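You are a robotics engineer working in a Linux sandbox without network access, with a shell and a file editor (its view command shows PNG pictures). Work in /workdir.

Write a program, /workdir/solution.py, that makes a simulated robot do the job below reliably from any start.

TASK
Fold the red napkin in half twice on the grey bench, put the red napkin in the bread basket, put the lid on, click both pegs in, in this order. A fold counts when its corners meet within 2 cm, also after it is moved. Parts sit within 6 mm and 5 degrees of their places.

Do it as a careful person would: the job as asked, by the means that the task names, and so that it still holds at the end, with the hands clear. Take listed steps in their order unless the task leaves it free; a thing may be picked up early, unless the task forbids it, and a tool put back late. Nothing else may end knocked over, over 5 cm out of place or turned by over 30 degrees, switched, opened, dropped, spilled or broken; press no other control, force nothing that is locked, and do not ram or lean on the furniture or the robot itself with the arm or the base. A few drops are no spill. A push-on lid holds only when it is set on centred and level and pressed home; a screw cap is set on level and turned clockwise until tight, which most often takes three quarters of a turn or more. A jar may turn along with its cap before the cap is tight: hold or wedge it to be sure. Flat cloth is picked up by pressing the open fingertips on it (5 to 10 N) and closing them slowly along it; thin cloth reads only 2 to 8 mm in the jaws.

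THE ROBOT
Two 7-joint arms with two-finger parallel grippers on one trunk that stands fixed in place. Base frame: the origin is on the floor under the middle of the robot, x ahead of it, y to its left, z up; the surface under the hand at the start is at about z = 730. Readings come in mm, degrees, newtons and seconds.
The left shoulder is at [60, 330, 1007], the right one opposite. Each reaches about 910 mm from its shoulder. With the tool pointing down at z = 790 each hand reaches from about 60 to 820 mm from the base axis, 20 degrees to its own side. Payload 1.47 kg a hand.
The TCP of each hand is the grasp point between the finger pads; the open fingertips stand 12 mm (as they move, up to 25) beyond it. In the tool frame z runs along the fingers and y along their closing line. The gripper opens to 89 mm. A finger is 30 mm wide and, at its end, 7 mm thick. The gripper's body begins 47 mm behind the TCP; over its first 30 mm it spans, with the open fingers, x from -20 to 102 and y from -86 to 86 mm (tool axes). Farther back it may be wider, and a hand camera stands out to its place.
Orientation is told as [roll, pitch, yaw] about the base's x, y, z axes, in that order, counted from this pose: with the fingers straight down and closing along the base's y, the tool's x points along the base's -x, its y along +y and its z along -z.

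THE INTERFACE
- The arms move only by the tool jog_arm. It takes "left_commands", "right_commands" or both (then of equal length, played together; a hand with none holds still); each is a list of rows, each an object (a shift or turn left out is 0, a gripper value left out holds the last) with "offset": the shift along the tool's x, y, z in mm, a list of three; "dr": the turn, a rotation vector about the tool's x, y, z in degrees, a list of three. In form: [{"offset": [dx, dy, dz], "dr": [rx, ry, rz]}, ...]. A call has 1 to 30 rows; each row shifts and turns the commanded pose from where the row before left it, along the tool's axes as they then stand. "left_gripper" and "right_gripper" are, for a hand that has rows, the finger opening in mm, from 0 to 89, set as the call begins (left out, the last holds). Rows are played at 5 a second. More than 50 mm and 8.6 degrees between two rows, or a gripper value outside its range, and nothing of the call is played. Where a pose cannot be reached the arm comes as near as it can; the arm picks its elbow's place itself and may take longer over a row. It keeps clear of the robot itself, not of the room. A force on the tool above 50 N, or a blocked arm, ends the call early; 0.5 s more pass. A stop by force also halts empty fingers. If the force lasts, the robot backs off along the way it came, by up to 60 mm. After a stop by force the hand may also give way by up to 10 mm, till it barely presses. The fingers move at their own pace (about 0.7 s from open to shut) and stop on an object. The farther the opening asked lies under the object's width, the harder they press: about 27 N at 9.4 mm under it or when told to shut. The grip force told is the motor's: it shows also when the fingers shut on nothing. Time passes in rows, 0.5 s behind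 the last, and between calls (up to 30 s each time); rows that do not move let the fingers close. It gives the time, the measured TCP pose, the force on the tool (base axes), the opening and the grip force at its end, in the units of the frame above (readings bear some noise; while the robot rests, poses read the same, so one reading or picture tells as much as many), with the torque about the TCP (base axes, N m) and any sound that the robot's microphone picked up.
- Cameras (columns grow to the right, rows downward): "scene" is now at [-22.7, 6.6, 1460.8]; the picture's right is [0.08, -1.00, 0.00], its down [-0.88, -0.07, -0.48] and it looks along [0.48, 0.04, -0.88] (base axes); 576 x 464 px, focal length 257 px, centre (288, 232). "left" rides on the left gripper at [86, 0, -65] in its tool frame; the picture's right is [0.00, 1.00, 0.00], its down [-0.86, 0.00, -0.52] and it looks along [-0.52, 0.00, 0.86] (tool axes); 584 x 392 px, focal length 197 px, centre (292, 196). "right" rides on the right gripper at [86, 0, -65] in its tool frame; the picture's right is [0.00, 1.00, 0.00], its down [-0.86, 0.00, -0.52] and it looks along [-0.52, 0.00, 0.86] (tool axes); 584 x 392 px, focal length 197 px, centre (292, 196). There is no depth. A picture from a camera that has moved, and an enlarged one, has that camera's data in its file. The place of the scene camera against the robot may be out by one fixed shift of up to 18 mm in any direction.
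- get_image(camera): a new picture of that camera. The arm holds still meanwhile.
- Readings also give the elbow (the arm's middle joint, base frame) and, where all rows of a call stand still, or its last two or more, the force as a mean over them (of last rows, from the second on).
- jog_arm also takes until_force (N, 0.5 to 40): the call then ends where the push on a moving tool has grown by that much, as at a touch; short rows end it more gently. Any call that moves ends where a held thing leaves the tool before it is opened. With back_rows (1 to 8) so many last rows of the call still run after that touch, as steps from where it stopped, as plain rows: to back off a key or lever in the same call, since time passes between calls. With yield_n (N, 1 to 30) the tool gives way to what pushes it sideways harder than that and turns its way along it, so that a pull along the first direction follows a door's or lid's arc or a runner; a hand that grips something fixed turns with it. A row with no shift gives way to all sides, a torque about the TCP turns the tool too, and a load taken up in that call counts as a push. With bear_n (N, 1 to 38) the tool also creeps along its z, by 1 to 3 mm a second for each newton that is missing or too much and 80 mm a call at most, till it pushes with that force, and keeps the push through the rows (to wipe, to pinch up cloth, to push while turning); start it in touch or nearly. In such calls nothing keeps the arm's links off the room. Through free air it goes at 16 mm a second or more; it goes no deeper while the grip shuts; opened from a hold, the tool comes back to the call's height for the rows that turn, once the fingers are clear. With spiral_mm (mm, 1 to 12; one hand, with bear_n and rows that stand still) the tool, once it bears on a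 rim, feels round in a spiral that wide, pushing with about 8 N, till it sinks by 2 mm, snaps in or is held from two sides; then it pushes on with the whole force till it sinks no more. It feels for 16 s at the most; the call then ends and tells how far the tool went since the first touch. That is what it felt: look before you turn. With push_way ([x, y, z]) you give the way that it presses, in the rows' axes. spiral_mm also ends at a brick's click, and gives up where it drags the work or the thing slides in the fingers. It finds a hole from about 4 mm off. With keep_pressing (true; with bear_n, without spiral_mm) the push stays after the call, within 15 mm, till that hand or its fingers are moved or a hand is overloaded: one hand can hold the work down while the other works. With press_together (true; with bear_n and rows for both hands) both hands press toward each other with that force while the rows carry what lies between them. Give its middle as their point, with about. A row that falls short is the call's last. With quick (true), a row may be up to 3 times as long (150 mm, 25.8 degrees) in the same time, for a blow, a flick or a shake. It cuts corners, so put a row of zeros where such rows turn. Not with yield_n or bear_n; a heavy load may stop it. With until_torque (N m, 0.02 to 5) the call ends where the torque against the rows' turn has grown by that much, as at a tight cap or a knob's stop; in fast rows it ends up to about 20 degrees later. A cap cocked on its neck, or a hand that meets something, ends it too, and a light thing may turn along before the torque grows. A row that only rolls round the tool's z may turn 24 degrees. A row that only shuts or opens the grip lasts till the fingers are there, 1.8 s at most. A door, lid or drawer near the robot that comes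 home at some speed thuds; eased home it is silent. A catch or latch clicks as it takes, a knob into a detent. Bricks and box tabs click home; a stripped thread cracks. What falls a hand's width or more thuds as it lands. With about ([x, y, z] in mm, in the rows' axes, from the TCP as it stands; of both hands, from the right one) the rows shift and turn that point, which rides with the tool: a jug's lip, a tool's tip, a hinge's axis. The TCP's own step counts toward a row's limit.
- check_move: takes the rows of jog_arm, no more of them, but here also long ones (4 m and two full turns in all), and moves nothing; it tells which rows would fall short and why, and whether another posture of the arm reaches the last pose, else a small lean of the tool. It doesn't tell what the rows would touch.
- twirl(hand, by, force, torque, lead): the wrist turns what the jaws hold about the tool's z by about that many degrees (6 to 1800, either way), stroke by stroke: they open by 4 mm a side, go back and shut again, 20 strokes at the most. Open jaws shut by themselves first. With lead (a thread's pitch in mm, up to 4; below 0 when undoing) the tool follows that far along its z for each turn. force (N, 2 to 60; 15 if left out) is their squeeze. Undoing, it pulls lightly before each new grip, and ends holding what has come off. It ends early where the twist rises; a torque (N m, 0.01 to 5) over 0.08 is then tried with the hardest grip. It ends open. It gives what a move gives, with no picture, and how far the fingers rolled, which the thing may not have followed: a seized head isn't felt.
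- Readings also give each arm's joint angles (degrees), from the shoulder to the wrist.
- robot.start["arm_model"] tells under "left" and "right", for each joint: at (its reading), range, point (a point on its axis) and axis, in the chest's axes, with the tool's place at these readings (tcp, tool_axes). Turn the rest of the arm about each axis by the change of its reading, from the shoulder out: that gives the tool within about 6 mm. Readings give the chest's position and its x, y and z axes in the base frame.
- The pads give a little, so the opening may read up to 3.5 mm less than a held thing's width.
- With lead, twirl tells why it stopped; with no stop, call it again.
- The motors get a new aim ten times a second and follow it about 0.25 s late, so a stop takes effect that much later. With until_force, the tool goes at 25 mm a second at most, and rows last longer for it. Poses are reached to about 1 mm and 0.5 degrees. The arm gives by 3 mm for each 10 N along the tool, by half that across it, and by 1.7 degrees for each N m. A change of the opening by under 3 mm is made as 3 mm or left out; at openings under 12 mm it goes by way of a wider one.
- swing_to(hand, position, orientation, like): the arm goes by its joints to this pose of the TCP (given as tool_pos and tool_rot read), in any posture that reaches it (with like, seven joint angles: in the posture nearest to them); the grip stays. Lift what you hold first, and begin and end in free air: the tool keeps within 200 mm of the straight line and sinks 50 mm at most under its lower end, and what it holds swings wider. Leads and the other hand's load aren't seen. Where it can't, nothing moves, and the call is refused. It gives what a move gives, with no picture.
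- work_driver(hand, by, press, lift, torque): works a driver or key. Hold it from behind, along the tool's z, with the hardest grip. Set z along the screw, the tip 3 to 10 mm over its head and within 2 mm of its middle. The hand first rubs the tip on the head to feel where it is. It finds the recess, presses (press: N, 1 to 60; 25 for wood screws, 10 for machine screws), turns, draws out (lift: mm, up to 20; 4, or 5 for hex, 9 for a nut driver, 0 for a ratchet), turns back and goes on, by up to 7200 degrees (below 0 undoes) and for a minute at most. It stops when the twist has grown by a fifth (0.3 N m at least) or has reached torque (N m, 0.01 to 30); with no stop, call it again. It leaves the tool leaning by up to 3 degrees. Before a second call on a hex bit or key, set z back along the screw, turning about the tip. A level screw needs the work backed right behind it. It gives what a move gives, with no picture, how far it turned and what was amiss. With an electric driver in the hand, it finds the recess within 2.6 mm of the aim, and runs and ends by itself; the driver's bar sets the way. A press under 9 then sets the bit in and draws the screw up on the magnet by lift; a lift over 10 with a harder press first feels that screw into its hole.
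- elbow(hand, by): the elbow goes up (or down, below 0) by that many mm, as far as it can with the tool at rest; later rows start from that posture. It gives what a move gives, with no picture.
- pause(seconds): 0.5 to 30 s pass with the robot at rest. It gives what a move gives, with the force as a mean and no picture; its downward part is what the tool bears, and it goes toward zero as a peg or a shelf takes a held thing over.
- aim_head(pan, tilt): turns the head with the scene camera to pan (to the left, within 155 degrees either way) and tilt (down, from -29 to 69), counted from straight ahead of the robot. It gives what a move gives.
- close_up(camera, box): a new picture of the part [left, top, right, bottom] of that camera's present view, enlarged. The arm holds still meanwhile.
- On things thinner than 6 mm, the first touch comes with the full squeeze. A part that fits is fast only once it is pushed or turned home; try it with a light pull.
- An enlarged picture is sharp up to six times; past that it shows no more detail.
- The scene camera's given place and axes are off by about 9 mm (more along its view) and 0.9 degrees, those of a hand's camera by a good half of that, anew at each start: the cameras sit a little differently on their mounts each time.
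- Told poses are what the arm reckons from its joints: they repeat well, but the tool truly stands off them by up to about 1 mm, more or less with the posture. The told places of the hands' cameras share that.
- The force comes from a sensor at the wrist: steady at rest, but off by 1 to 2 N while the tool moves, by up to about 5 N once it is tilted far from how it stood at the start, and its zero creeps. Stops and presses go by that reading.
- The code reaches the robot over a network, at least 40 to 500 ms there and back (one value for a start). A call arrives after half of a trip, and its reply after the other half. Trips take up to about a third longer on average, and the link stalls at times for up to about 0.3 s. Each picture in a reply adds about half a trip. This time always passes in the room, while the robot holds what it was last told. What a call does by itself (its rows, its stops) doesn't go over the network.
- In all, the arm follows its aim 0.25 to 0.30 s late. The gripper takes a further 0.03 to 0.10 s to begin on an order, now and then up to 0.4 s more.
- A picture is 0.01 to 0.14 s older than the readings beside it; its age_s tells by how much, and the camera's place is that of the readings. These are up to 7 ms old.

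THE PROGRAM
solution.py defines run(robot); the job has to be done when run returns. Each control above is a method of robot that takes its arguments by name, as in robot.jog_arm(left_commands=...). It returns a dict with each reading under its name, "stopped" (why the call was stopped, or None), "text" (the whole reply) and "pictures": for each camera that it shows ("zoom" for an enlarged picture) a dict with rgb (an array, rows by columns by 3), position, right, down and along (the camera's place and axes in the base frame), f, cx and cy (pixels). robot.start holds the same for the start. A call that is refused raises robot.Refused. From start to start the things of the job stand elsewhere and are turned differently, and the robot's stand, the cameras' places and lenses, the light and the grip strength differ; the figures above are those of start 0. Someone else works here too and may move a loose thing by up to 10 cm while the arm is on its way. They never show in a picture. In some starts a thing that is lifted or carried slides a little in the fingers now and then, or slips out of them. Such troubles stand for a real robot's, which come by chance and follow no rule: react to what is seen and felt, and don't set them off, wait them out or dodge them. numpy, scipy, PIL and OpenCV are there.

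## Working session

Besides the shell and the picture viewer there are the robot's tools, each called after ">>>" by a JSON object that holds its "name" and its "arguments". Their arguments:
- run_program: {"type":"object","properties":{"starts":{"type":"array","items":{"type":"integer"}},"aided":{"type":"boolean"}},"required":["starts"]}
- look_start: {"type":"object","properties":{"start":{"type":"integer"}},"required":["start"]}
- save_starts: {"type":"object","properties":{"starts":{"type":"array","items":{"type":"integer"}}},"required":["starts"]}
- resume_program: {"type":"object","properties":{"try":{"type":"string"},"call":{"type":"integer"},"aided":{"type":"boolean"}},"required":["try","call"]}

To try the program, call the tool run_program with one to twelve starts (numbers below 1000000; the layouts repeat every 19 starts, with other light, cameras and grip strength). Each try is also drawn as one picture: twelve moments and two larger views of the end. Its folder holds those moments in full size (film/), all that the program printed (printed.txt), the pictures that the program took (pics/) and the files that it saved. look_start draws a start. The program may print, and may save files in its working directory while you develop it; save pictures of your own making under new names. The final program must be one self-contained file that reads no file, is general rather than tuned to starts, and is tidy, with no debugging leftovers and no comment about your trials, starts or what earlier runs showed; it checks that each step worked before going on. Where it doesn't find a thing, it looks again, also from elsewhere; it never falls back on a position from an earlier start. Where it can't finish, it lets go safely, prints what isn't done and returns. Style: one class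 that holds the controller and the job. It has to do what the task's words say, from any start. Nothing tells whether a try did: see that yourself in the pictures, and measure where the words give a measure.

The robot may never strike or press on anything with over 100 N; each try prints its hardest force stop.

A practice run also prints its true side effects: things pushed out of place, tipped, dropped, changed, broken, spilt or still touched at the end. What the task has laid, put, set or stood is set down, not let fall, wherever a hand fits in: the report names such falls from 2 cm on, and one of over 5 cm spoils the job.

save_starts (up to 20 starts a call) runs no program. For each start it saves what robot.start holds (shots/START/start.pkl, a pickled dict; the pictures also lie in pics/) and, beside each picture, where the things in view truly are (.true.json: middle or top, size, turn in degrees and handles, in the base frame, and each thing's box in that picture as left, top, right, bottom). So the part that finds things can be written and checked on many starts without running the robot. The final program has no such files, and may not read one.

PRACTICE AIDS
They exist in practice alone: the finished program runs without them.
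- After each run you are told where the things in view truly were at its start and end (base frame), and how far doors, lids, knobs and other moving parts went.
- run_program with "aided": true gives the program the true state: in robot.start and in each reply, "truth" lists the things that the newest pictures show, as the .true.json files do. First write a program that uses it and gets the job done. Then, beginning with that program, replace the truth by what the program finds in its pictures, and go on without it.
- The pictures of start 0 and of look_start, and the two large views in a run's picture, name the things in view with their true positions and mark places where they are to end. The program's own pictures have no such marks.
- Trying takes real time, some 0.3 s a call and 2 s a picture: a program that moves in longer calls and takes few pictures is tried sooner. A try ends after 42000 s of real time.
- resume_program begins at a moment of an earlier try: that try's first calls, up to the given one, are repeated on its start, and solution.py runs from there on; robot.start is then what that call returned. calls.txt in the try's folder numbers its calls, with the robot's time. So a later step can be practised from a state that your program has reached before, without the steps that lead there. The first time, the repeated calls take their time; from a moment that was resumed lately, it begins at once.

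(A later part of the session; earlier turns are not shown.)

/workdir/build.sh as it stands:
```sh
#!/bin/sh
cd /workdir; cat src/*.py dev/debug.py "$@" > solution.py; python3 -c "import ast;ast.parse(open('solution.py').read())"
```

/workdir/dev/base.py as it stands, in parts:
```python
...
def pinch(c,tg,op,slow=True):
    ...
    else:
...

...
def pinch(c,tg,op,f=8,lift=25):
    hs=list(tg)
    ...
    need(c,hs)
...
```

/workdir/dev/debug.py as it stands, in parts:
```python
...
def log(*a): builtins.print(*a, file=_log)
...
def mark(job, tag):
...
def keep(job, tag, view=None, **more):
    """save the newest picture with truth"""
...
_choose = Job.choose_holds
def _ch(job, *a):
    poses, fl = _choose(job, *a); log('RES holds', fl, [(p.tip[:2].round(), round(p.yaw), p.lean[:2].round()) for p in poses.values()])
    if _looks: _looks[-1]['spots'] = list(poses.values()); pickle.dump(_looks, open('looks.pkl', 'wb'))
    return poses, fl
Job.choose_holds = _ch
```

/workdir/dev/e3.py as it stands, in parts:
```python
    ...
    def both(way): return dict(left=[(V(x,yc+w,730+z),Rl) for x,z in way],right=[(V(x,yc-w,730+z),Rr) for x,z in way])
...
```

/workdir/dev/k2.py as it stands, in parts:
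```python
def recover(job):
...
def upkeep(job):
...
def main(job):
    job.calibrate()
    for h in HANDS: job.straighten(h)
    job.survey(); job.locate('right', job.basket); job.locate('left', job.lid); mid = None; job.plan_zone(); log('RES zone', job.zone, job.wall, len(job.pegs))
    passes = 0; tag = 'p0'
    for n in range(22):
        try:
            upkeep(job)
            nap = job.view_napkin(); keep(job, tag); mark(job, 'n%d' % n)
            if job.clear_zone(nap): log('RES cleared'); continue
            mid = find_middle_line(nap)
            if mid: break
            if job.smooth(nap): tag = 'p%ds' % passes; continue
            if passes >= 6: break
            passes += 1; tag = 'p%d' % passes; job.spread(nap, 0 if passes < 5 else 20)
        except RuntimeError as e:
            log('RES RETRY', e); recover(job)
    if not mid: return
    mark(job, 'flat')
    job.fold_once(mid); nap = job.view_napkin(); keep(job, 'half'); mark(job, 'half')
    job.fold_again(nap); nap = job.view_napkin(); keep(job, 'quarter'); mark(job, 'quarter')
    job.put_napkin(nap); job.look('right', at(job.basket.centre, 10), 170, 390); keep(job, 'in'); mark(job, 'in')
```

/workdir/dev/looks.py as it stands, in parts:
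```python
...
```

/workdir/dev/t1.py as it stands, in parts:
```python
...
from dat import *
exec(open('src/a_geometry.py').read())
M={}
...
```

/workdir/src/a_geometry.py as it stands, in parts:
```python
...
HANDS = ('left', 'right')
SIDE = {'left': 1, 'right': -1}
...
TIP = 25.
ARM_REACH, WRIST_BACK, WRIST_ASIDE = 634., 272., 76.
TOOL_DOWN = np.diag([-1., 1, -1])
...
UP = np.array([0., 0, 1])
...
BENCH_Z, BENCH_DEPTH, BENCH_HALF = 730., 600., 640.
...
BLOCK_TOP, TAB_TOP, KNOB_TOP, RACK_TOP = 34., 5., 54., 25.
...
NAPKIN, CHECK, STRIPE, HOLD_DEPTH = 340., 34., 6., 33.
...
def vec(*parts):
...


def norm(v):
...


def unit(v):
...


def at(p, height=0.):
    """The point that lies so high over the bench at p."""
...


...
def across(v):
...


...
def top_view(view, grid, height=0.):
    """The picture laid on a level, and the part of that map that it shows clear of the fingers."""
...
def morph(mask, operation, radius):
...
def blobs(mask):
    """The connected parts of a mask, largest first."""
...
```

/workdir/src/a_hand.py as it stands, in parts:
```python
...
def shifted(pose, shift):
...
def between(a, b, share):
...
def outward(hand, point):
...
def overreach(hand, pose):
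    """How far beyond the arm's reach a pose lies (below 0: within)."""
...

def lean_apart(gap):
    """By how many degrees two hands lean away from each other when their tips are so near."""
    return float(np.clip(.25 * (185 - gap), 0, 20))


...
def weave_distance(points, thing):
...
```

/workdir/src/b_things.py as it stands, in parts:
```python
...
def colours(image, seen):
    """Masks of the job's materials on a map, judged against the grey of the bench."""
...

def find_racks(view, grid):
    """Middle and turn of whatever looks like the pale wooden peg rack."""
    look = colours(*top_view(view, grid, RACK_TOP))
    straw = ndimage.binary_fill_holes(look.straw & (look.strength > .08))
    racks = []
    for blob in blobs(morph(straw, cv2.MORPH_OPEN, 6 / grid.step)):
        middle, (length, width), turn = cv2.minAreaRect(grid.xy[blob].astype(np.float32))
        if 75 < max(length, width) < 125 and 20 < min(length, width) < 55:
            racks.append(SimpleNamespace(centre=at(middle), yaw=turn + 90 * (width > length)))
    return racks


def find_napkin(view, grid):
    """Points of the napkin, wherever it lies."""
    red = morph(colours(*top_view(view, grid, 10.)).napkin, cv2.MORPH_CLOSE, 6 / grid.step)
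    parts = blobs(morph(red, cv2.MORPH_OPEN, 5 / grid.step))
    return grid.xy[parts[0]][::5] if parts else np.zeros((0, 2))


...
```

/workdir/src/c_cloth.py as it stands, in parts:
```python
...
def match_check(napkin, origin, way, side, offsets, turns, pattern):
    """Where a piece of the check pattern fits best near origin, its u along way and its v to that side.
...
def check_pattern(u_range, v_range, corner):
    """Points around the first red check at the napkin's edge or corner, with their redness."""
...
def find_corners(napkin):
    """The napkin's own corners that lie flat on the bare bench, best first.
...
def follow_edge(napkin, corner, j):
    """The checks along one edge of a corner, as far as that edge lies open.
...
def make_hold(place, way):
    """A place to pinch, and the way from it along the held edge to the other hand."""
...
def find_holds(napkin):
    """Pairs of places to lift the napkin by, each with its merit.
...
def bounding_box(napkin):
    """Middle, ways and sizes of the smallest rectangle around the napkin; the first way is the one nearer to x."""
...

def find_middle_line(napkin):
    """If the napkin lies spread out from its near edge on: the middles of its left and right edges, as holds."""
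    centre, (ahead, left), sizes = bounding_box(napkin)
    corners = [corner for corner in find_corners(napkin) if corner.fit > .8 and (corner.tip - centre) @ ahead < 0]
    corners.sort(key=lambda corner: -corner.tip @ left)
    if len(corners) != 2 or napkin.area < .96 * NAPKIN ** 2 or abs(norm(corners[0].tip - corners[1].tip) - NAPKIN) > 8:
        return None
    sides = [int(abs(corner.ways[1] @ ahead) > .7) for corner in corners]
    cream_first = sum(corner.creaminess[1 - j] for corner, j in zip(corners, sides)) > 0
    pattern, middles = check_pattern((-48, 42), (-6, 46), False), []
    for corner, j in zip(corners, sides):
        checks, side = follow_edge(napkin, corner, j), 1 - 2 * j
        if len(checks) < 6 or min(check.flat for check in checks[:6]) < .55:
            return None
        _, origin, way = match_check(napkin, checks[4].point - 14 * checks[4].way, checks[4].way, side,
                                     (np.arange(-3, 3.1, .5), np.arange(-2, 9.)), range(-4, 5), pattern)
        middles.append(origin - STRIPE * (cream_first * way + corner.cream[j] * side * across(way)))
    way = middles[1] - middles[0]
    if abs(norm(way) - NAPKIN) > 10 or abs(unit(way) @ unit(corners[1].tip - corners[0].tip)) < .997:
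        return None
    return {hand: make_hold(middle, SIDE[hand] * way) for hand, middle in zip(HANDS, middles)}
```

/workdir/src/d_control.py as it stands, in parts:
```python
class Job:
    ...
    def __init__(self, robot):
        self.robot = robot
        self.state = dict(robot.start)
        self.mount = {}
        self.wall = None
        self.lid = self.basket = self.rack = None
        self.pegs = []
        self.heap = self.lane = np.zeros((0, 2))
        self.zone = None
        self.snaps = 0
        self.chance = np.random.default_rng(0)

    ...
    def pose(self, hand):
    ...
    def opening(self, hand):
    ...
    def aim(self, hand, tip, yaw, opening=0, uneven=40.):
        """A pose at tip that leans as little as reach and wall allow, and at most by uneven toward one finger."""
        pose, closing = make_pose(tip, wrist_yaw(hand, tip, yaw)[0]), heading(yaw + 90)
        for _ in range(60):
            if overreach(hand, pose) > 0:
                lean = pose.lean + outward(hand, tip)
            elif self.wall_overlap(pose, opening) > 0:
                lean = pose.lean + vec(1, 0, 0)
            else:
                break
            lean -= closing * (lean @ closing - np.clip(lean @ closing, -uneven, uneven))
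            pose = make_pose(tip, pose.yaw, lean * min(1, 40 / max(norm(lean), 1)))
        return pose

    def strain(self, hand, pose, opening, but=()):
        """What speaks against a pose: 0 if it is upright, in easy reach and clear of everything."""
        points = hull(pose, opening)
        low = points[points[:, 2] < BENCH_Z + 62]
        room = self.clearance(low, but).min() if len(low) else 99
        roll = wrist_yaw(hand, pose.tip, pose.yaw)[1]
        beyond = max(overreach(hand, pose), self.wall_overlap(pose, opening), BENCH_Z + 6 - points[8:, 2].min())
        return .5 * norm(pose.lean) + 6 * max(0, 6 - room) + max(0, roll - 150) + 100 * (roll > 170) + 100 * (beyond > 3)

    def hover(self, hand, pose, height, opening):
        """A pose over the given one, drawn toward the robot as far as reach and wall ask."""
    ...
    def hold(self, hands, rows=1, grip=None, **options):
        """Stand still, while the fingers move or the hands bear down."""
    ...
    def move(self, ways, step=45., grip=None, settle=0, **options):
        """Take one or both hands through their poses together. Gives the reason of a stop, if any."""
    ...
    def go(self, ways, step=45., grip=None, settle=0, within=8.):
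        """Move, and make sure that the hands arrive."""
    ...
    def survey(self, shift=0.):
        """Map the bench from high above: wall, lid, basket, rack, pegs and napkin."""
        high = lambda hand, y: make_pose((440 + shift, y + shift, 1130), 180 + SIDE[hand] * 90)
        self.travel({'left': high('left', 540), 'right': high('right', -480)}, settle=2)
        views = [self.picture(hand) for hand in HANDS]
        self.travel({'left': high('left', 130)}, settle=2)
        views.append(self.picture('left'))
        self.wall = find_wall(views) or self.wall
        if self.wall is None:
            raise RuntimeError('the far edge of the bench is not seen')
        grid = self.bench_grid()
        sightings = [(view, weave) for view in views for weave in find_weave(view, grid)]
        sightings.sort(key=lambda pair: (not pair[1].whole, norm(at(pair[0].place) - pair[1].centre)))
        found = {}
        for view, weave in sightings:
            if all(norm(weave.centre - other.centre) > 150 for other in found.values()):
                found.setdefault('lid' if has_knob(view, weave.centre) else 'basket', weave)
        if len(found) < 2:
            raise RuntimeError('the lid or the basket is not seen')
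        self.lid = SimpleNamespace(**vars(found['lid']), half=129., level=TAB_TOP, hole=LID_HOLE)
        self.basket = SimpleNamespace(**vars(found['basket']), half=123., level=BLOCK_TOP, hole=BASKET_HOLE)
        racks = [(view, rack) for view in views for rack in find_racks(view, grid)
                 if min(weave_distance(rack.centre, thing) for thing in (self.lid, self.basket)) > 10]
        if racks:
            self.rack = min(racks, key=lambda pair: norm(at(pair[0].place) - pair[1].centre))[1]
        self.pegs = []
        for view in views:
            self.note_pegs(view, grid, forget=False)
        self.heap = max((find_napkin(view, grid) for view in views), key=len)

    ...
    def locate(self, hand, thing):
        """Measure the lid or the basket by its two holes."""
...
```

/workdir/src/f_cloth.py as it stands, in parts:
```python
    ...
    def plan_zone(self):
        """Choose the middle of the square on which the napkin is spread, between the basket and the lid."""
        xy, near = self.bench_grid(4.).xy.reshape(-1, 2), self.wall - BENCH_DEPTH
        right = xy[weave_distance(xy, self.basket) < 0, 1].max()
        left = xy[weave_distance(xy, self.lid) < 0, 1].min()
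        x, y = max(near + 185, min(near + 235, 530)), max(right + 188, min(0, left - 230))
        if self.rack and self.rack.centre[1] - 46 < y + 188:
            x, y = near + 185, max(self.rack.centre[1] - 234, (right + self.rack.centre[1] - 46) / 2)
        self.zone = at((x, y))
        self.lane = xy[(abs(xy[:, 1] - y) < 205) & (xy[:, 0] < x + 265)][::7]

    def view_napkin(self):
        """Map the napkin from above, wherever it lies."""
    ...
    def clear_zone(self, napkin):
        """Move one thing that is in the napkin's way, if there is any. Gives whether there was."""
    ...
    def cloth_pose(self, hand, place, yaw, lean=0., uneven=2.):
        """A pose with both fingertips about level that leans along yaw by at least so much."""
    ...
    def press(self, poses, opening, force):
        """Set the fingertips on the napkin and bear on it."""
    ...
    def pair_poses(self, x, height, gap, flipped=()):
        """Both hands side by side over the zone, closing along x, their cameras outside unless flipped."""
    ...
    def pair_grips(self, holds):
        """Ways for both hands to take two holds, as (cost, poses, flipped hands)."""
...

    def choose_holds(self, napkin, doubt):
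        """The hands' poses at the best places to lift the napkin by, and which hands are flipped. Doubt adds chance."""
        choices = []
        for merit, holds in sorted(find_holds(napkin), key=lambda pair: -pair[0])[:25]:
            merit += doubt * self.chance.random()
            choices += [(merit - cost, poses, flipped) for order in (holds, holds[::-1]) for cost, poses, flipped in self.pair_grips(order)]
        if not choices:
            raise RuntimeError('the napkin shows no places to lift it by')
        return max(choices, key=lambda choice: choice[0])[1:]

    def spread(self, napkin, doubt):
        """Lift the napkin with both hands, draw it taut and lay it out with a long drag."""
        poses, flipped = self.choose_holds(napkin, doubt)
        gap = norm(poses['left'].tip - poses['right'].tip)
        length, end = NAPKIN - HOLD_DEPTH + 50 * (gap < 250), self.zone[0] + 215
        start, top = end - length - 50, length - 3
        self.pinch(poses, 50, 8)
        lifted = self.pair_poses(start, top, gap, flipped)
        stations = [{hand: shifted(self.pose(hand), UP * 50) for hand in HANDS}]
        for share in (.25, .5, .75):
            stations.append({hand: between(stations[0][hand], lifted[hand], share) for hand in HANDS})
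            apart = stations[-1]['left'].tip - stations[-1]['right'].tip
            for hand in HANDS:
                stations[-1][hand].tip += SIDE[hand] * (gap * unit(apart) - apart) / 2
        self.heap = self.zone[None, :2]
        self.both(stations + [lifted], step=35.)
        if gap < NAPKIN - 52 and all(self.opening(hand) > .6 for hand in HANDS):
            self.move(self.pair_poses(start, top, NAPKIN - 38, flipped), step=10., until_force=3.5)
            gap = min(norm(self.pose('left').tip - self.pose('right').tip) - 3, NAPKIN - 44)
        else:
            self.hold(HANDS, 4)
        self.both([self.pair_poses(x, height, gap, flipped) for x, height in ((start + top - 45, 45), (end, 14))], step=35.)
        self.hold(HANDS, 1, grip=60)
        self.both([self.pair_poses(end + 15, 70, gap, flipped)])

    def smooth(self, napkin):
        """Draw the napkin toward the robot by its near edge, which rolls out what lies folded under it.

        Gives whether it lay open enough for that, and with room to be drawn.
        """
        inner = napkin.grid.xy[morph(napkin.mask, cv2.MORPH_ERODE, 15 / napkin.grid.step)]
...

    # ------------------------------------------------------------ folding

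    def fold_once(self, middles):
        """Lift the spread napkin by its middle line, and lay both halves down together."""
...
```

View /workdir/view/m.png

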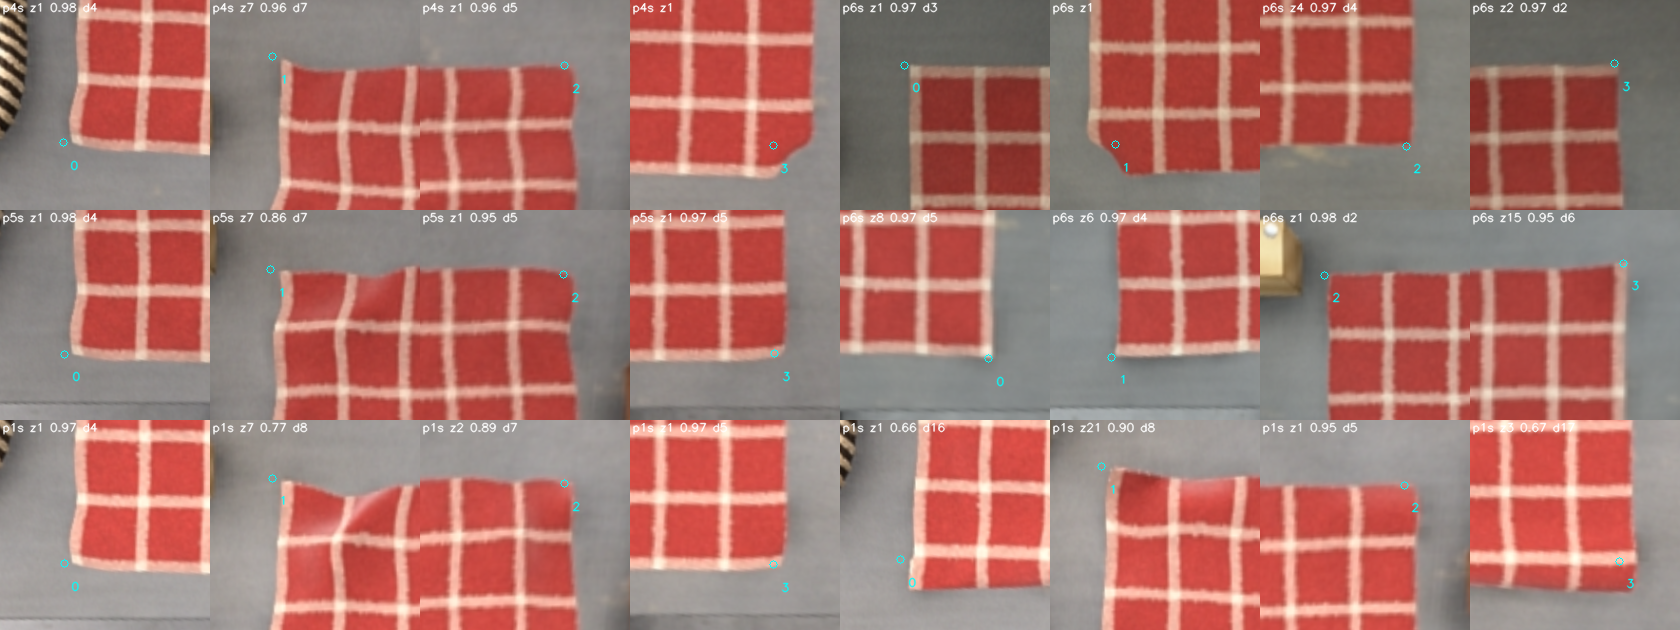

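```bash
cd /workdir; python3 - <<'E'
def sub(p,a,b):
    s=open(p).read(); assert a in s,(p,a); open(p,'w').write(s.replace(a,b))
def cut(p,a,b,new):
    s=open(p).read(); i=s.index(a); j=s.index(b,i) if b else len(s); open(p,'w').write(s[:i]+new+s[j:])
G,H,B,C,D,F=['src/'+n+'.py' for n in ('a_geometry','a_hand','b_things','c_cloth','d_control','f_cloth')]
sub(G,"ARM_REACH, WRIST_BACK, WRIST_ASIDE = 634., 272., 76.","ARM_REACH, ARM_SPAN, WRIST_BACK, WRIST_ASIDE = 634., 405., 272., 76.")
sub(H,'''def lean_apart(''','''def cramp(hand, pose):
    """By how much a pose lies too near to the shoulder (below 0: not)."""
    return -overreach(hand, pose) - ARM_SPAN


def lean_apart(''')
sub(D,'''                lean = pose.lean + vec(1, 0, 0)
''','''                lean = pose.lean + vec(1, 0, 0)
            elif cramp(hand, pose) > 0 and norm(pose.lean) < 20:
                lean = pose.lean - outward(hand, tip)
''')
sub(D,"        return .5 * norm(pose.lean) + 6 * max(0, 6 - room) + max(0, roll - 150) + 100 * (roll > 170) + 100 * (beyond > 3)",
"        return (.5 * norm(pose.lean) + 6 * max(0, 6 - room) + max(0, roll - 150) + .5 * max(0, cramp(hand, pose) - 20)\n                + 100 * (roll > 170) + 100 * (beyond > 3))")
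cut(B,"def find_racks(","def find_napkin(",'''def find_racks(view, grid, weaves):
    """Middle and turn of whatever, beside the lid and the basket, looks like the pale wooden peg rack."""
    look = colours(*top_view(view, grid, RACK_TOP))
    straw = ndimage.binary_fill_holes(look.straw & (look.strength > .08))
    for weave in weaves:
        straw &= weave_distance(grid.xy, weave) > 3
    racks = []
    for blob in blobs(morph(straw, cv2.MORPH_OPEN, 8 / grid.step)):
        middle, (length, width), turn = cv2.minAreaRect(grid.xy[blob].astype(np.float32))
        if 75 < max(length, width) < 125 and 20 < min(length, width) < 55:
            racks.append(SimpleNamespace(centre=at(middle), yaw=turn + 90 * (width > length)))
    return racks


''')
cut(D,"        racks = [(view, rack)","        if racks:","""        self.locate('right', self.basket)
        self.locate('left', self.lid)
        racks = [(view, rack) for view in views for rack in find_racks(view, grid, (self.lid, self.basket))]
""")
cut(C,"def find_middle_line(",None,'''def find_middle_line(napkin):
    """If the napkin lies spread out: the middles of its left and right edges, as holds."""
    centre, (ahead, left), _ = bounding_box(napkin)
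    corners = {(np.sign((corner.tip - centre) @ ahead), np.sign((corner.tip - centre) @ left)): corner
               for corner in find_corners(napkin)[::-1] if corner.fit > .74}
    if len(corners) < 4 or napkin.area < .965 * NAPKIN ** 2 or any(
            abs(norm(a.tip - b.tip) - NAPKIN / 2 * norm(vec(*p) - q)) > 13 for p, a in corners.items() for q, b in corners.items()):
        return None
    along = {key: int(abs(corner.ways[1] @ ahead) > .7) for key, corner in corners.items()}
    cream_end = np.sign(sum(key[0] * corner.creaminess[1 - along[key]] for key, corner in corners.items()))
    pattern, middles = check_pattern((-48, 42), (-6, 46), False), {hand: [] for hand in HANDS}
    for key, corner in corners.items():
        j, checks = along[key], follow_edge(napkin, corner, along[key])
        if len(checks) >= 5:
            _, origin, way = match_check(napkin, checks[4].point - 14 * checks[4].way, checks[4].way, 1 - 2 * j,
                                         (np.arange(-3, 3.1, .5), np.arange(-2, 9.)), range(-4, 5), pattern)
            middle = origin - STRIPE * ((key[0] == cream_end) * way + corner.cream[j] * (1 - 2 * j) * across(way))
            middles[HANDS[int(key[1] < 0)]].append(middle)
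    if any(not found or norm(found[0] - found[-1]) > 7 for found in middles.values()):
        return None
    middles = {hand: np.mean(found, 0) for hand, found in middles.items()}
    return {hand: make_hold(middles[hand], SIDE[hand] * (middles['right'] - middles['left'])) for hand in HANDS}
''')
cut(F,"        x, y = max(near + 185","        self.zone = at",'''        x, y = max(near + 185, 370 + near / 2), max(right + 195, min(0, left - 230))
        if self.rack and self.rack.centre[1] - 46 < y + 195:
            y = max(self.rack.centre[1] - 241, (right + self.rack.centre[1] - 46) / 2)
''')
sub(F,"(xy[:, 0] < x + 265)","(xy[:, 0] < x + 270)")
cut(F,"    def choose_holds(","    # ------------------------------------------------------------ folding",'''    def choose_holds(self, napkin, doubt):
        """The best way to lift the napkin: the hands' poses, which are flipped, and the way along x to lay it.

        That way keeps the same face down. An edge that led the last time is passed over; doubt adds chance.
        """
        choices = []
        for merit, holds in sorted(find_holds(napkin), key=lambda pair: -pair[0])[:25]:
            merit += doubt * self.chance.random()
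            for a, b in (holds, holds[::-1]):
                way = 1 if (napkin.centre - a.place) @ across(a.place - b.place) > 0 else -1
                again = way == self.way and unit(a.place - b.place)[1] > .8
                choices += [(merit - cost - 25 * again, poses, flipped, way) for cost, poses, flipped in self.pair_grips((a, b))]
        if not choices:
            raise RuntimeError('the napkin shows no places to lift it by')
        return max(choices, key=lambda choice: choice[0])[1:]

    def spread(self, napkin, doubt):
        """Lift the napkin with both hands, draw it taut and lay it out with a long drag."""
        poses, flipped, way = self.choose_holds(napkin, doubt)
        gap = norm(poses['left'].tip - poses['right'].tip)
        length, end = NAPKIN - HOLD_DEPTH + 50 * (gap < 250), max(self.zone[0] + 205 * way, self.wall - BENCH_DEPTH + 40)
        start, top = np.clip(end - way * (length + 80), 270, min(790, self.wall - 110)), length + 5
        self.pinch(poses, 50, 8)
        lifted = self.pair_poses(start, top, gap, flipped)
        stations = [{hand: shifted(self.pose(hand), UP * 50) for hand in HANDS}]
        for share in (.25, .5, .75):
            stations.append({hand: between(stations[0][hand], lifted[hand], share) for hand in HANDS})
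            apart = stations[-1]['left'].tip - stations[-1]['right'].tip
            for hand in HANDS:
                stations[-1][hand].tip += SIDE[hand] * (gap * unit(apart) - apart) / 2
        self.heap, self.way = self.zone[None, :2], way
        self.both(stations + [lifted], step=35.)
        if gap < NAPKIN - 52 and all(self.opening(hand) > .6 for hand in HANDS):
            self.move(self.pair_poses(start, top, NAPKIN - 38, flipped), step=10., until_force=3.5)
            gap = min(norm(self.pose('left').tip - self.pose('right').tip) - 3, NAPKIN - 44)
        else:
            self.hold(HANDS, 4)
        path = (start + way * 40, top - 20), (start + way * (top - 45), 45), (end, 14)
        self.both([self.pair_poses(x, height, gap, flipped) for x, height in path], step=35.)
        self.hold(HANDS, 1, grip=60)
        self.both([self.pair_poses(end + way * 10, 70, gap, flipped)])

    def smooth(self, napkin, way):
        """Press on one edge of the napkin and draw it that way along x, which rolls out what lies folded under it."""
        inner = napkin.grid.xy[morph(napkin.mask, cv2.MORPH_ERODE, 14 / napkin.grid.step)]
        ends = {hand: inner[np.argmax(inner @ vec(way, SIDE[hand] * .5))] for hand in HANDS}
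        line = ends['left'] - ends['right']
        places = {hand: inner[np.argmin(np.linalg.norm(inner - ends[hand] + SIDE[hand] * .12 * line - vec(5 * way, 0), axis=1))] for hand in HANDS}
        line, middle = at(places['left']) - at(places['right']), at(places['left'] + places['right']) * vec(.5, .5, 1)
        goal = middle + vec(100 * way, np.clip(self.zone[1] - napkin.centre[1], -20, 20), 0)
        goal[0] = np.clip(goal[0], self.wall - BENCH_DEPTH + 20, min(self.wall - 100, 830))
        pair = lambda middle, line: {hand: self.cloth_pose(hand, middle + SIDE[hand] * line / 2, 180 + SIDE[hand] * 90, lean_apart(norm(line)), 40.)
                                     for hand in HANDS}
        first, last = pair(middle, line), pair(goal, norm(line) * unit(line * vec(.4, 1, 0)))
        if line[1] < 130 or abs(line[0]) > 90 or any(self.strain(hand, poses[hand], 0) > 30 for poses in (first, last) for hand in HANDS):
            return
        self.press(first, 0, 4)
        self.move({hand: shifted(self.pose(hand), last[hand].tip - first[hand].tip) for hand in HANDS}, step=12., bear_n=4)
        self.go({hand: self.hover(hand, self.pose(hand), 50, 0) for hand in HANDS}, within=25.)
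        self.heap = self.zone[None, :2]

''')
sub(D,"        self.zone = None\n","        self.zone = self.way = None\n")
sub('dev/debug.py',"poses, fl = _choose(job, *a); log('RES holds', fl,","poses, fl, way = _choose(job, *a); log('RES holds', fl, way,")
sub('dev/debug.py',"return poses, fl\n","return poses, fl, way\n")
cut('dev/k2.py',"    job.survey();",None,'''    job.survey(); mid = None; job.plan_zone(); log('RES zone', job.zone, job.wall, len(job.pegs), job.rack)
    passes = 0; tag = 'p0'; laid = False
    for n in range(26):
        try:
            upkeep(job)
            nap = job.view_napkin(); keep(job, tag); mark(job, 'n%d' % n)
            if job.clear_zone(nap): log('RES cleared'); continue
            mid = find_middle_line(nap)
            if mid: break
            if laid and nap.area > .6 * NAPKIN ** 2: laid = False; job.smooth(nap, -job.way); tag = 'p%ds' % passes; continue
            if passes >= 7: break
            passes += 1; tag = 'p%d' % passes; job.spread(nap, 0 if passes < 5 else 20); laid = True
        except RuntimeError as e:
            log('RES RETRY', e); recover(job)
    if not mid: return
    mark(job, 'flat')
    job.fold_once(mid); nap = job.view_napkin(); keep(job, 'half'); mark(job, 'half')
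''')
E
cat > res.sh <<'E'
#!/bin/bash
# res.sh RUN : one line a start
for d in runs/$1*; do echo -n "${d##*start}: "; grep "RES\|Error" $d/log.txt | grep -v "holds\|p0 \|cleared\|zone\|log(" | sed 's/RES //; s/call [0-9]* t [0-9]* sides//; s/diag.*open//; s/ top \([0-9]*\).0/ z\1/; s/stopped in //' | cut -c1-70 | tr -s ' ' | tr '\n' '|'; echo; done
E
chmod +x res.sh; ./build.sh dev/k2.py
```

```text
(no output)
```

>>> {"name": "run_program", "arguments": {"starts": [22,30,32,33,34,35,36,37], "aided": true}}

```text
start 22: the program ran to its end; ended at 353 s after 158 calls; force stops 0; side effects: none; picture: runs/049_start22/film.png
truly, at the start (base frame, mm): red napkin middle [404.0, 1.0, 751.0], its own corners [[472.0, 85.0, 732.0], [430.0, -34.0, 730.0], [445.0, -37.0, 731.0], [356.0, 54.0, 731.0]], 20% lying open; grey bench top [475.0, -10.0, 730.0], turned -90.0 degrees; bread basket top [458.0, -444.0, 734.0], turned 134.0 degrees; bread basket middle [458.0, -444.0, 757.0], turned 134.0 degrees; woven basket lid middle [377.0, 337.0, 757.0], turned -94.0 degrees; red lid peg middle [705.0, 162.0, 740.0], turned 73.0 degrees; red lid peg middle [691.0, 292.0, 740.0], turned 101.0 degrees
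truly, at the end (base frame, mm): red napkin middle [471.0, -25.0, 731.0], its own corners [[303.0, 147.0, 736.0], [623.0, 130.0, 731.0], [610.0, -197.0, 731.0], [300.0, -191.0, 739.0]], 93% lying open; grey bench top [475.0, -10.0, 730.0], turned -90.0 degrees; bread basket top [458.0, -444.0, 734.0], turned 134.0 degrees; bread basket middle [458.0, -444.0, 757.0], turned 134.0 degrees; woven basket lid middle [377.0, 337.0, 757.0], turned -94.0 degrees; red lid peg middle [622.0, 228.0, 741.0], turned 90.0 degrees; red lid peg middle [691.0, 292.0, 740.0], turned 101.0 degrees

start 30: the program ran to its end; ended at 384 s after 161 calls; force stops 0; side effects: none; picture: runs/049_start30/film.png
truly, at the start (base frame, mm): red napkin middle [569.0, 9.0, 754.0], its own corners [[657.0, 98.0, 736.0], [614.0, -18.0, 731.0], [642.0, -4.0, 777.0], [515.0, 84.0, 731.0]], 22% lying open; bread basket top [631.0, -361.0, 734.0], turned 3.0 degrees; bread basket middle [631.0, -361.0, 757.0], turned 3.0 degrees; woven basket lid middle [511.0, 324.0, 757.0], turned -88.0 degrees; red lid peg middle [732.0, 328.0, 740.0], turned 2.0 degrees; red lid peg middle [820.0, 224.0, 740.0], turned 75.0 degrees
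truly, at the end (base frame, mm): red napkin middle [583.0, -7.0, 732.0], its own corners [[460.0, -172.0, 731.0], [431.0, 143.0, 754.0], [723.0, 166.0, 731.0], [720.0, -179.0, 731.0]], 90% lying open; grey bench top [625.0, -10.0, 730.0], turned -90.0 degrees; bread basket top [631.0, -361.0, 734.0], turned 3.0 degrees; bread basket middle [631.0, -361.0, 757.0], turned 3.0 degrees; woven basket lid middle [513.0, 359.0, 757.0], turned -88.0 degrees; red lid peg middle [732.0, 328.0, 740.0], turned 2.0 degrees; red lid peg middle [820.0, 224.0, 740.0], turned 75.0 degrees
truly, parts that move: second right window handle turns from 0 (shut) to 90 (open) degrees: 0 at the start, 0 to 0 on the way, 0 at the end; second left window handle turns from 0 (shut) to 90 (open) degrees: 0 at the start, 0 to 0 on the way, 0 at the end

start 32: the program ran to its end; ended at 280 s after 107 calls; force stops 0; side effects: none; picture: runs/049_start32/film.png
truly, at the start (base frame, mm): red napkin middle [426.0, 38.0, 750.0], its own corners [[520.0, 85.0, 731.0], [451.0, -18.0, 731.0], [446.0, -89.0, 735.0], [336.0, 157.0, 731.0]], 30% lying open; bread basket top [407.0, -263.0, 734.0], turned -86.0 degrees; bread basket middle [407.0, -263.0, 757.0], turned -86.0 degrees; woven basket lid middle [395.0, 505.0, 757.0], turned 59.0 degrees; red lid peg middle [395.0, 155.0, 740.0], turned -43.0 degrees; red lid peg middle [582.0, 99.0, 740.0], turned -16.0 degrees
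truly, at the end (base frame, mm): red napkin middle [473.0, 54.0, 732.0], its own corners [[398.0, -118.0, 731.0], [392.0, -116.0, 731.0], [389.0, 227.0, 731.0], [400.0, 229.0, 731.0]], 49% lying open; grey bench top [475.0, 40.0, 730.0], turned -90.0 degrees; bread basket top [407.0, -263.0, 734.0], turned -86.0 degrees; bread basket middle [407.0, -263.0, 757.0], turned -86.0 degrees; woven basket lid middle [395.0, 505.0, 757.0], turned 59.0 degrees; red lid peg middle [381.0, 307.0, 741.0], turned 136.0 degrees; red lid peg middle [622.0, 306.0, 741.0], turned 136.0 degrees

start 33: the program ran to its end; ended at 449 s after 183 calls; force stops 0; side effects: none; picture: runs/049_start33/film.png
truly, at the start (base frame, mm): red napkin middle [426.0, -62.0, 750.0], its own corners [[520.0, -15.0, 731.0], [451.0, -118.0, 731.0], [446.0, -189.0, 735.0], [336.0, 57.0, 731.0]], 30% lying open; grey bench top [475.0, -60.0, 730.0], turned -90.0 degrees; bread basket top [364.0, -414.0, 734.0], turned 17.0 degrees; bread basket middle [364.0, -414.0, 757.0], turned 17.0 degrees; woven basket lid middle [349.0, 252.0, 757.0], turned -103.0 degrees; red lid peg middle [543.0, -142.0, 740.0], turned 35.0 degrees; red lid peg middle [614.0, 323.0, 740.0], turned 94.0 degrees
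truly, at the end (base frame, mm): red napkin middle [472.0, -63.0, 731.0], its own corners [[612.0, 111.0, 731.0], [607.0, -236.0, 731.0], [331.0, -233.0, 731.0], [335.0, 107.0, 731.0]], 90% lying open; grey bench top [475.0, -60.0, 730.0], turned -90.0 degrees; bread basket top [364.0, -414.0, 734.0], turned 17.0 degrees; bread basket middle [364.0, -414.0, 757.0], turned 17.0 degrees; woven basket lid middle [349.0, 303.0, 757.0], turned -103.0 degrees; red lid peg middle [627.0, 184.0, 741.0], turned -46.0 degrees; red lid peg middle [614.0, 323.0, 740.0], turned 94.0 degrees

start 34: the program ran to its end; ended at 458 s after 185 calls; force stops 0; side effects: none; picture: runs/049_start34/film.png
truly, at the start (base frame, mm): red napkin middle [594.0, -50.0, 749.0], its own corners [[688.0, 17.0, 731.0], [627.0, -85.0, 731.0], [610.0, -103.0, 753.0], [505.0, 56.0, 731.0]], 29% lying open; grey bench top [575.0, -10.0, 730.0], turned -90.0 degrees; bread basket top [623.0, -369.0, 734.0], turned 26.0 degrees; bread basket middle [623.0, -369.0, 757.0], turned 26.0 degrees; woven basket lid middle [492.0, 342.0, 757.0], turned 106.0 degrees; red lid peg middle [666.0, 81.0, 740.0], turned -154.0 degrees; red lid peg middle [772.0, 119.0, 740.0], turned 12.0 degrees
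truly, at the end (base frame, mm): red napkin middle [533.0, -25.0, 731.0], its own corners [[390.0, -197.0, 731.0], [399.0, 146.0, 731.0], [703.0, 144.0, 731.0], [703.0, -198.0, 731.0]], 95% lying open; grey bench top [575.0, -10.0, 730.0], turned -90.0 degrees; bread basket top [623.0, -369.0, 734.0], turned 26.0 degrees; bread basket middle [623.0, -369.0, 757.0], turned 26.0 degrees; woven basket lid middle [492.0, 342.0, 757.0], turned 106.0 degrees; red lid peg middle [716.0, 221.0, 741.0], turned -91.0 degrees; red lid peg middle [844.0, 132.0, 741.0], turned -76.0 degrees
truly, parts that move: second right window handle turns from 0 (shut) to 90 (open) degrees: 0 at the start, 0 to 0 on the way, 0 at the end; second left window handle turns from 0 (shut) to 90 (open) degrees: 0 at the start, 0 to 0 on the way, 0 at the end

start 35: the program ran to its end; ended at 282 s after 112 calls; force stops 0; side effects: none; picture: runs/049_start35/film.png
truly, at the start (base frame, mm): red napkin middle [526.0, -12.0, 750.0], its own corners [[620.0, 35.0, 731.0], [551.0, -68.0, 731.0], [546.0, -139.0, 735.0], [436.0, 107.0, 731.0]], 30% lying open; grey bench top [575.0, -10.0, 730.0], turned -90.0 degrees; bread basket top [500.0, -342.0, 734.0], turned 170.0 degrees; bread basket middle [500.0, -342.0, 757.0], turned 170.0 degrees; woven basket lid middle [471.0, 366.0, 757.0], turned -93.0 degrees; red lid peg middle [775.0, 201.0, 740.0], turned -22.0 degrees; red lid peg middle [703.0, -76.0, 740.0], turned -146.0 degrees
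truly, at the end (base frame, mm): red napkin middle [524.0, 2.0, 732.0], its own corners [[454.0, -175.0, 731.0], [443.0, -169.0, 731.0], [441.0, 174.0, 732.0], [447.0, 170.0, 731.0]], 49% lying open; grey bench top [575.0, -10.0, 730.0], turned -90.0 degrees; bread basket top [500.0, -342.0, 734.0], turned 170.0 degrees; bread basket middle [500.0, -342.0, 757.0], turned 170.0 degrees; woven basket lid middle [471.0, 366.0, 757.0], turned -93.0 degrees; red lid peg middle [706.0, 269.0, 741.0], turned 56.0 degrees; red lid peg middle [701.0, -250.0, 741.0], turned 92.0 degrees
truly, parts that move: second left window handle turns from 0 (shut) to 90 (open) degrees: 0 at the start, 0 to 0 on the way, 0 at the end; second right window handle turns from 0 (shut) to 90 (open) degrees: 0 at the start, 0 to 0 on the way, 0 at the end

start 36: the program ran to its end; ended at 451 s after 189 calls; force stops 0; side effects: none; picture: runs/049_start36/film.png
truly, at the start (base frame, mm): red napkin middle [376.0, -6.0, 752.0], its own corners [[478.0, 29.0, 731.0], [400.0, -66.0, 731.0], [357.0, -136.0, 739.0], [320.0, 113.0, 731.0]], 31% lying open; grey bench top [475.0, 40.0, 730.0], turned -90.0 degrees; bread basket top [362.0, -408.0, 734.0], turned -171.0 degrees; bread basket middle [362.0, -408.0, 757.0], turned -171.0 degrees; woven basket lid middle [366.0, 447.0, 757.0], turned 164.0 degrees; red lid peg middle [592.0, 142.0, 740.0], turned 101.0 degrees; red lid peg middle [273.0, 206.0, 740.0], turned 124.0 degrees
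truly, at the end (base frame, mm): red napkin middle [441.0, 2.0, 731.0], its own corners [[269.0, 176.0, 731.0], [592.0, 151.0, 731.0], [608.0, -167.0, 731.0], [274.0, -167.0, 731.0]], 100% lying open; grey bench top [475.0, 40.0, 730.0], turned -90.0 degrees; bread basket top [362.0, -408.0, 734.0], turned -171.0 degrees; bread basket middle [362.0, -408.0, 757.0], turned -171.0 degrees; woven basket lid middle [366.0, 447.0, 757.0], turned 164.0 degrees; red lid peg middle [622.0, 253.0, 741.0], turned 91.0 degrees; red lid peg middle [257.0, 263.0, 741.0], turned 173.0 degrees

start 37: the program ran to its end; ended at 219 s after 103 calls; force stops 0; side effects: none; picture: runs/049_start37/film.png
truly, at the start (base frame, mm): red napkin middle [536.0, -35.0, 752.0], its own corners [[640.0, 11.0, 731.0], [572.0, -97.0, 731.0], [568.0, -71.0, 767.0], [435.0, 71.0, 731.0]], 27% lying open; grey bench top [575.0, -10.0, 730.0], turned -90.0 degrees; bread basket top [506.0, -443.0, 734.0], turned -178.0 degrees; bread basket middle [506.0, -443.0, 757.0], turned -178.0 degrees; woven basket lid middle [447.0, 371.0, 757.0], turned -179.0 degrees; red lid peg middle [590.0, 162.0, 740.0], turned 31.0 degrees; red lid peg middle [780.0, 7.0, 740.0], turned -125.0 degrees
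truly, at the end (base frame, mm): red napkin middle [521.0, -9.0, 732.0], its own corners [[449.0, -184.0, 731.0], [432.0, -171.0, 738.0], [448.0, 171.0, 731.0], [452.0, 162.0, 731.0]], 50% lying open; grey bench top [575.0, -10.0, 730.0], turned -90.0 degrees; bread basket top [506.0, -443.0, 734.0], turned -178.0 degrees; bread basket middle [506.0, -443.0, 757.0], turned -178.0 degrees; woven basket lid middle [447.0, 371.0, 757.0], turned -179.0 degrees; red lid peg middle [722.0, 238.0, 741.0], turned -47.0 degrees; red lid peg middle [710.0, 312.0, 741.0], turned -91.0 degrees
truly, parts that move: second left window handle turns from 0 (shut) to 90 (open) degrees: 0 at the start, 0 to 0 on the way, 0 at the end
```

```bash
cd /workdir; ./res.sh 049; python3 dev/looks.py 049 11 .33 22 30 32 33 34 35 36 37
```

```text
22: p1 266 117 255 318 0.46 z39|p2 240 323 307 319 0.73 z36|p2s 303 324 342 321 0.89 z20|p3 293 323 288 333 0.9 z17|p3s 321 325 310 334 0.93 z13|p4 266 327 289 333 0.85 z27|p4s 323 323 310 340 0.93 z14|p5 264 328 263 343 0.85 z33|p5s 321 325 312 342 0.93 z13|p6 267 327 264 342 0.84 z33|p6s 322 327 311 338 0.92 z13|p7 268 328 275 338 0.86 z35|p7s 320 327 310 338 0.93 z13|
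30: p1 245 157 255 283 0.38 z43|p2 323 119 317 334 0.69 z32|p2s 323 119 317 334 0.69 z32|p3 310 316 337 288 0.89 z29|p3s 316 325 339 335 0.99 z23|p4 322 278 342 281 0.9 z23|p4s 322 282 342 309 0.93 z23|p5 316 272 343 261 0.85 z23|p5s 313 282 342 277 0.92 z21|p6 298 288 296 293 0.82 z34|p6s 317 290 346 298 0.93 z23|p7 324 291 344 258 0.84 z32|p7s 317 293 345 260 0.9 z24|
32: p1 282 157 325 211 0.56 z37|p2 226 316 280 250 0.71 z36|p2s 220 340 298 306 0.81 z30|p3 302 331 337 342 0.95 z32|p3s 341 338 345 342 0.98 z11|half 6 343 11 347 0.49 z20|
33: p1 337 242 292 296 0.73 z34|p1s 338 272 310 335 0.86 z24|p2 336 286 342 300 0.89 z33|p2s 341 317 340 345 0.98 z17|p3 344 292 344 286 0.91 z17|p3s 343 313 343 313 0.93 z9|p4 345 290 343 287 0.9 z33|p4s 343 344 342 312 0.98 z18|p5 344 312 340 286 0.91 z18|p5s 342 315 341 312 0.94 z8|p6 347 291 343 284 0.91 z18|p6s 345 308 342 313 0.95 z9|p7 347 263 343 254 0.85 z18|p7s 347 276 340 277 0.9 z9|
34: RETRY the peg was missed|p1 339 155 329 317 0.67 z43|p1s 339 155 329 317 0.67 z43|p2 329 275 343 316 0.87 z25|p2s 343 312 343 347 0.96 z18|p3 346 278 342 281 0.87 z19|p3s 347 311 341 311 0.94 z10|p4 348 254 343 249 0.84 z17|p4s 345 274 342 275 0.9 z10|p5 348 252 326 253 0.84 z19|p5s 346 275 329 276 0.89 z9|p6 331 309 295 270 0.83 z33|p6s 345 308 341 310 0.95 z10|p7 345 277 342 299 0.9 z18|p7s 343 304 342 313 0.95 z9|
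35: RETRY the peg was missed|p1 256 294 272 208 0.68 z32|p1s 290 332 323 224 0.8 z29|p2 277 338 298 343 0.9 z35|p2s 280 330 343 343 0.95 z26|p3 332 339 323 335 0.92 z18|p3s 345 339 340 341 0.98 z14|half 12 343 7 345 0.49 z24|
36: RETRY the peg slipped out|RETRY the peg was missed|p1 339 281 340 237 0.82 z21|p1 339 281 340 237 0.82 z21|p1s 338 309 341 302 0.93 z10|p2 340 246 347 249 0.83 z16|p2s 339 241 347 280 0.86 z17|p3 264 263 280 319 0.85 z26|p3s 321 270 323 320 0.96 z19|p4 335 227 342 293 0.86 z22|p4s 337 302 341 312 0.95 z11|p5 330 273 344 286 0.92 z18|p5s 330 295 341 308 0.95 z10|p6 333 253 342 251 0.87 z25|p6s 338 312 341 278 0.92 z17|p7 279 335 302 344 0.89 z27|p7s 323 318 334 343 1.0 z11|
37: p1 150 271 315 326 0.61 z39|p1s 149 320 333 345 0.76 z30|p2 290 338 292 346 0.9 z18|p2s 340 337 342 344 1.0 z7|half 22 342 9 346 0.5 z20|
```

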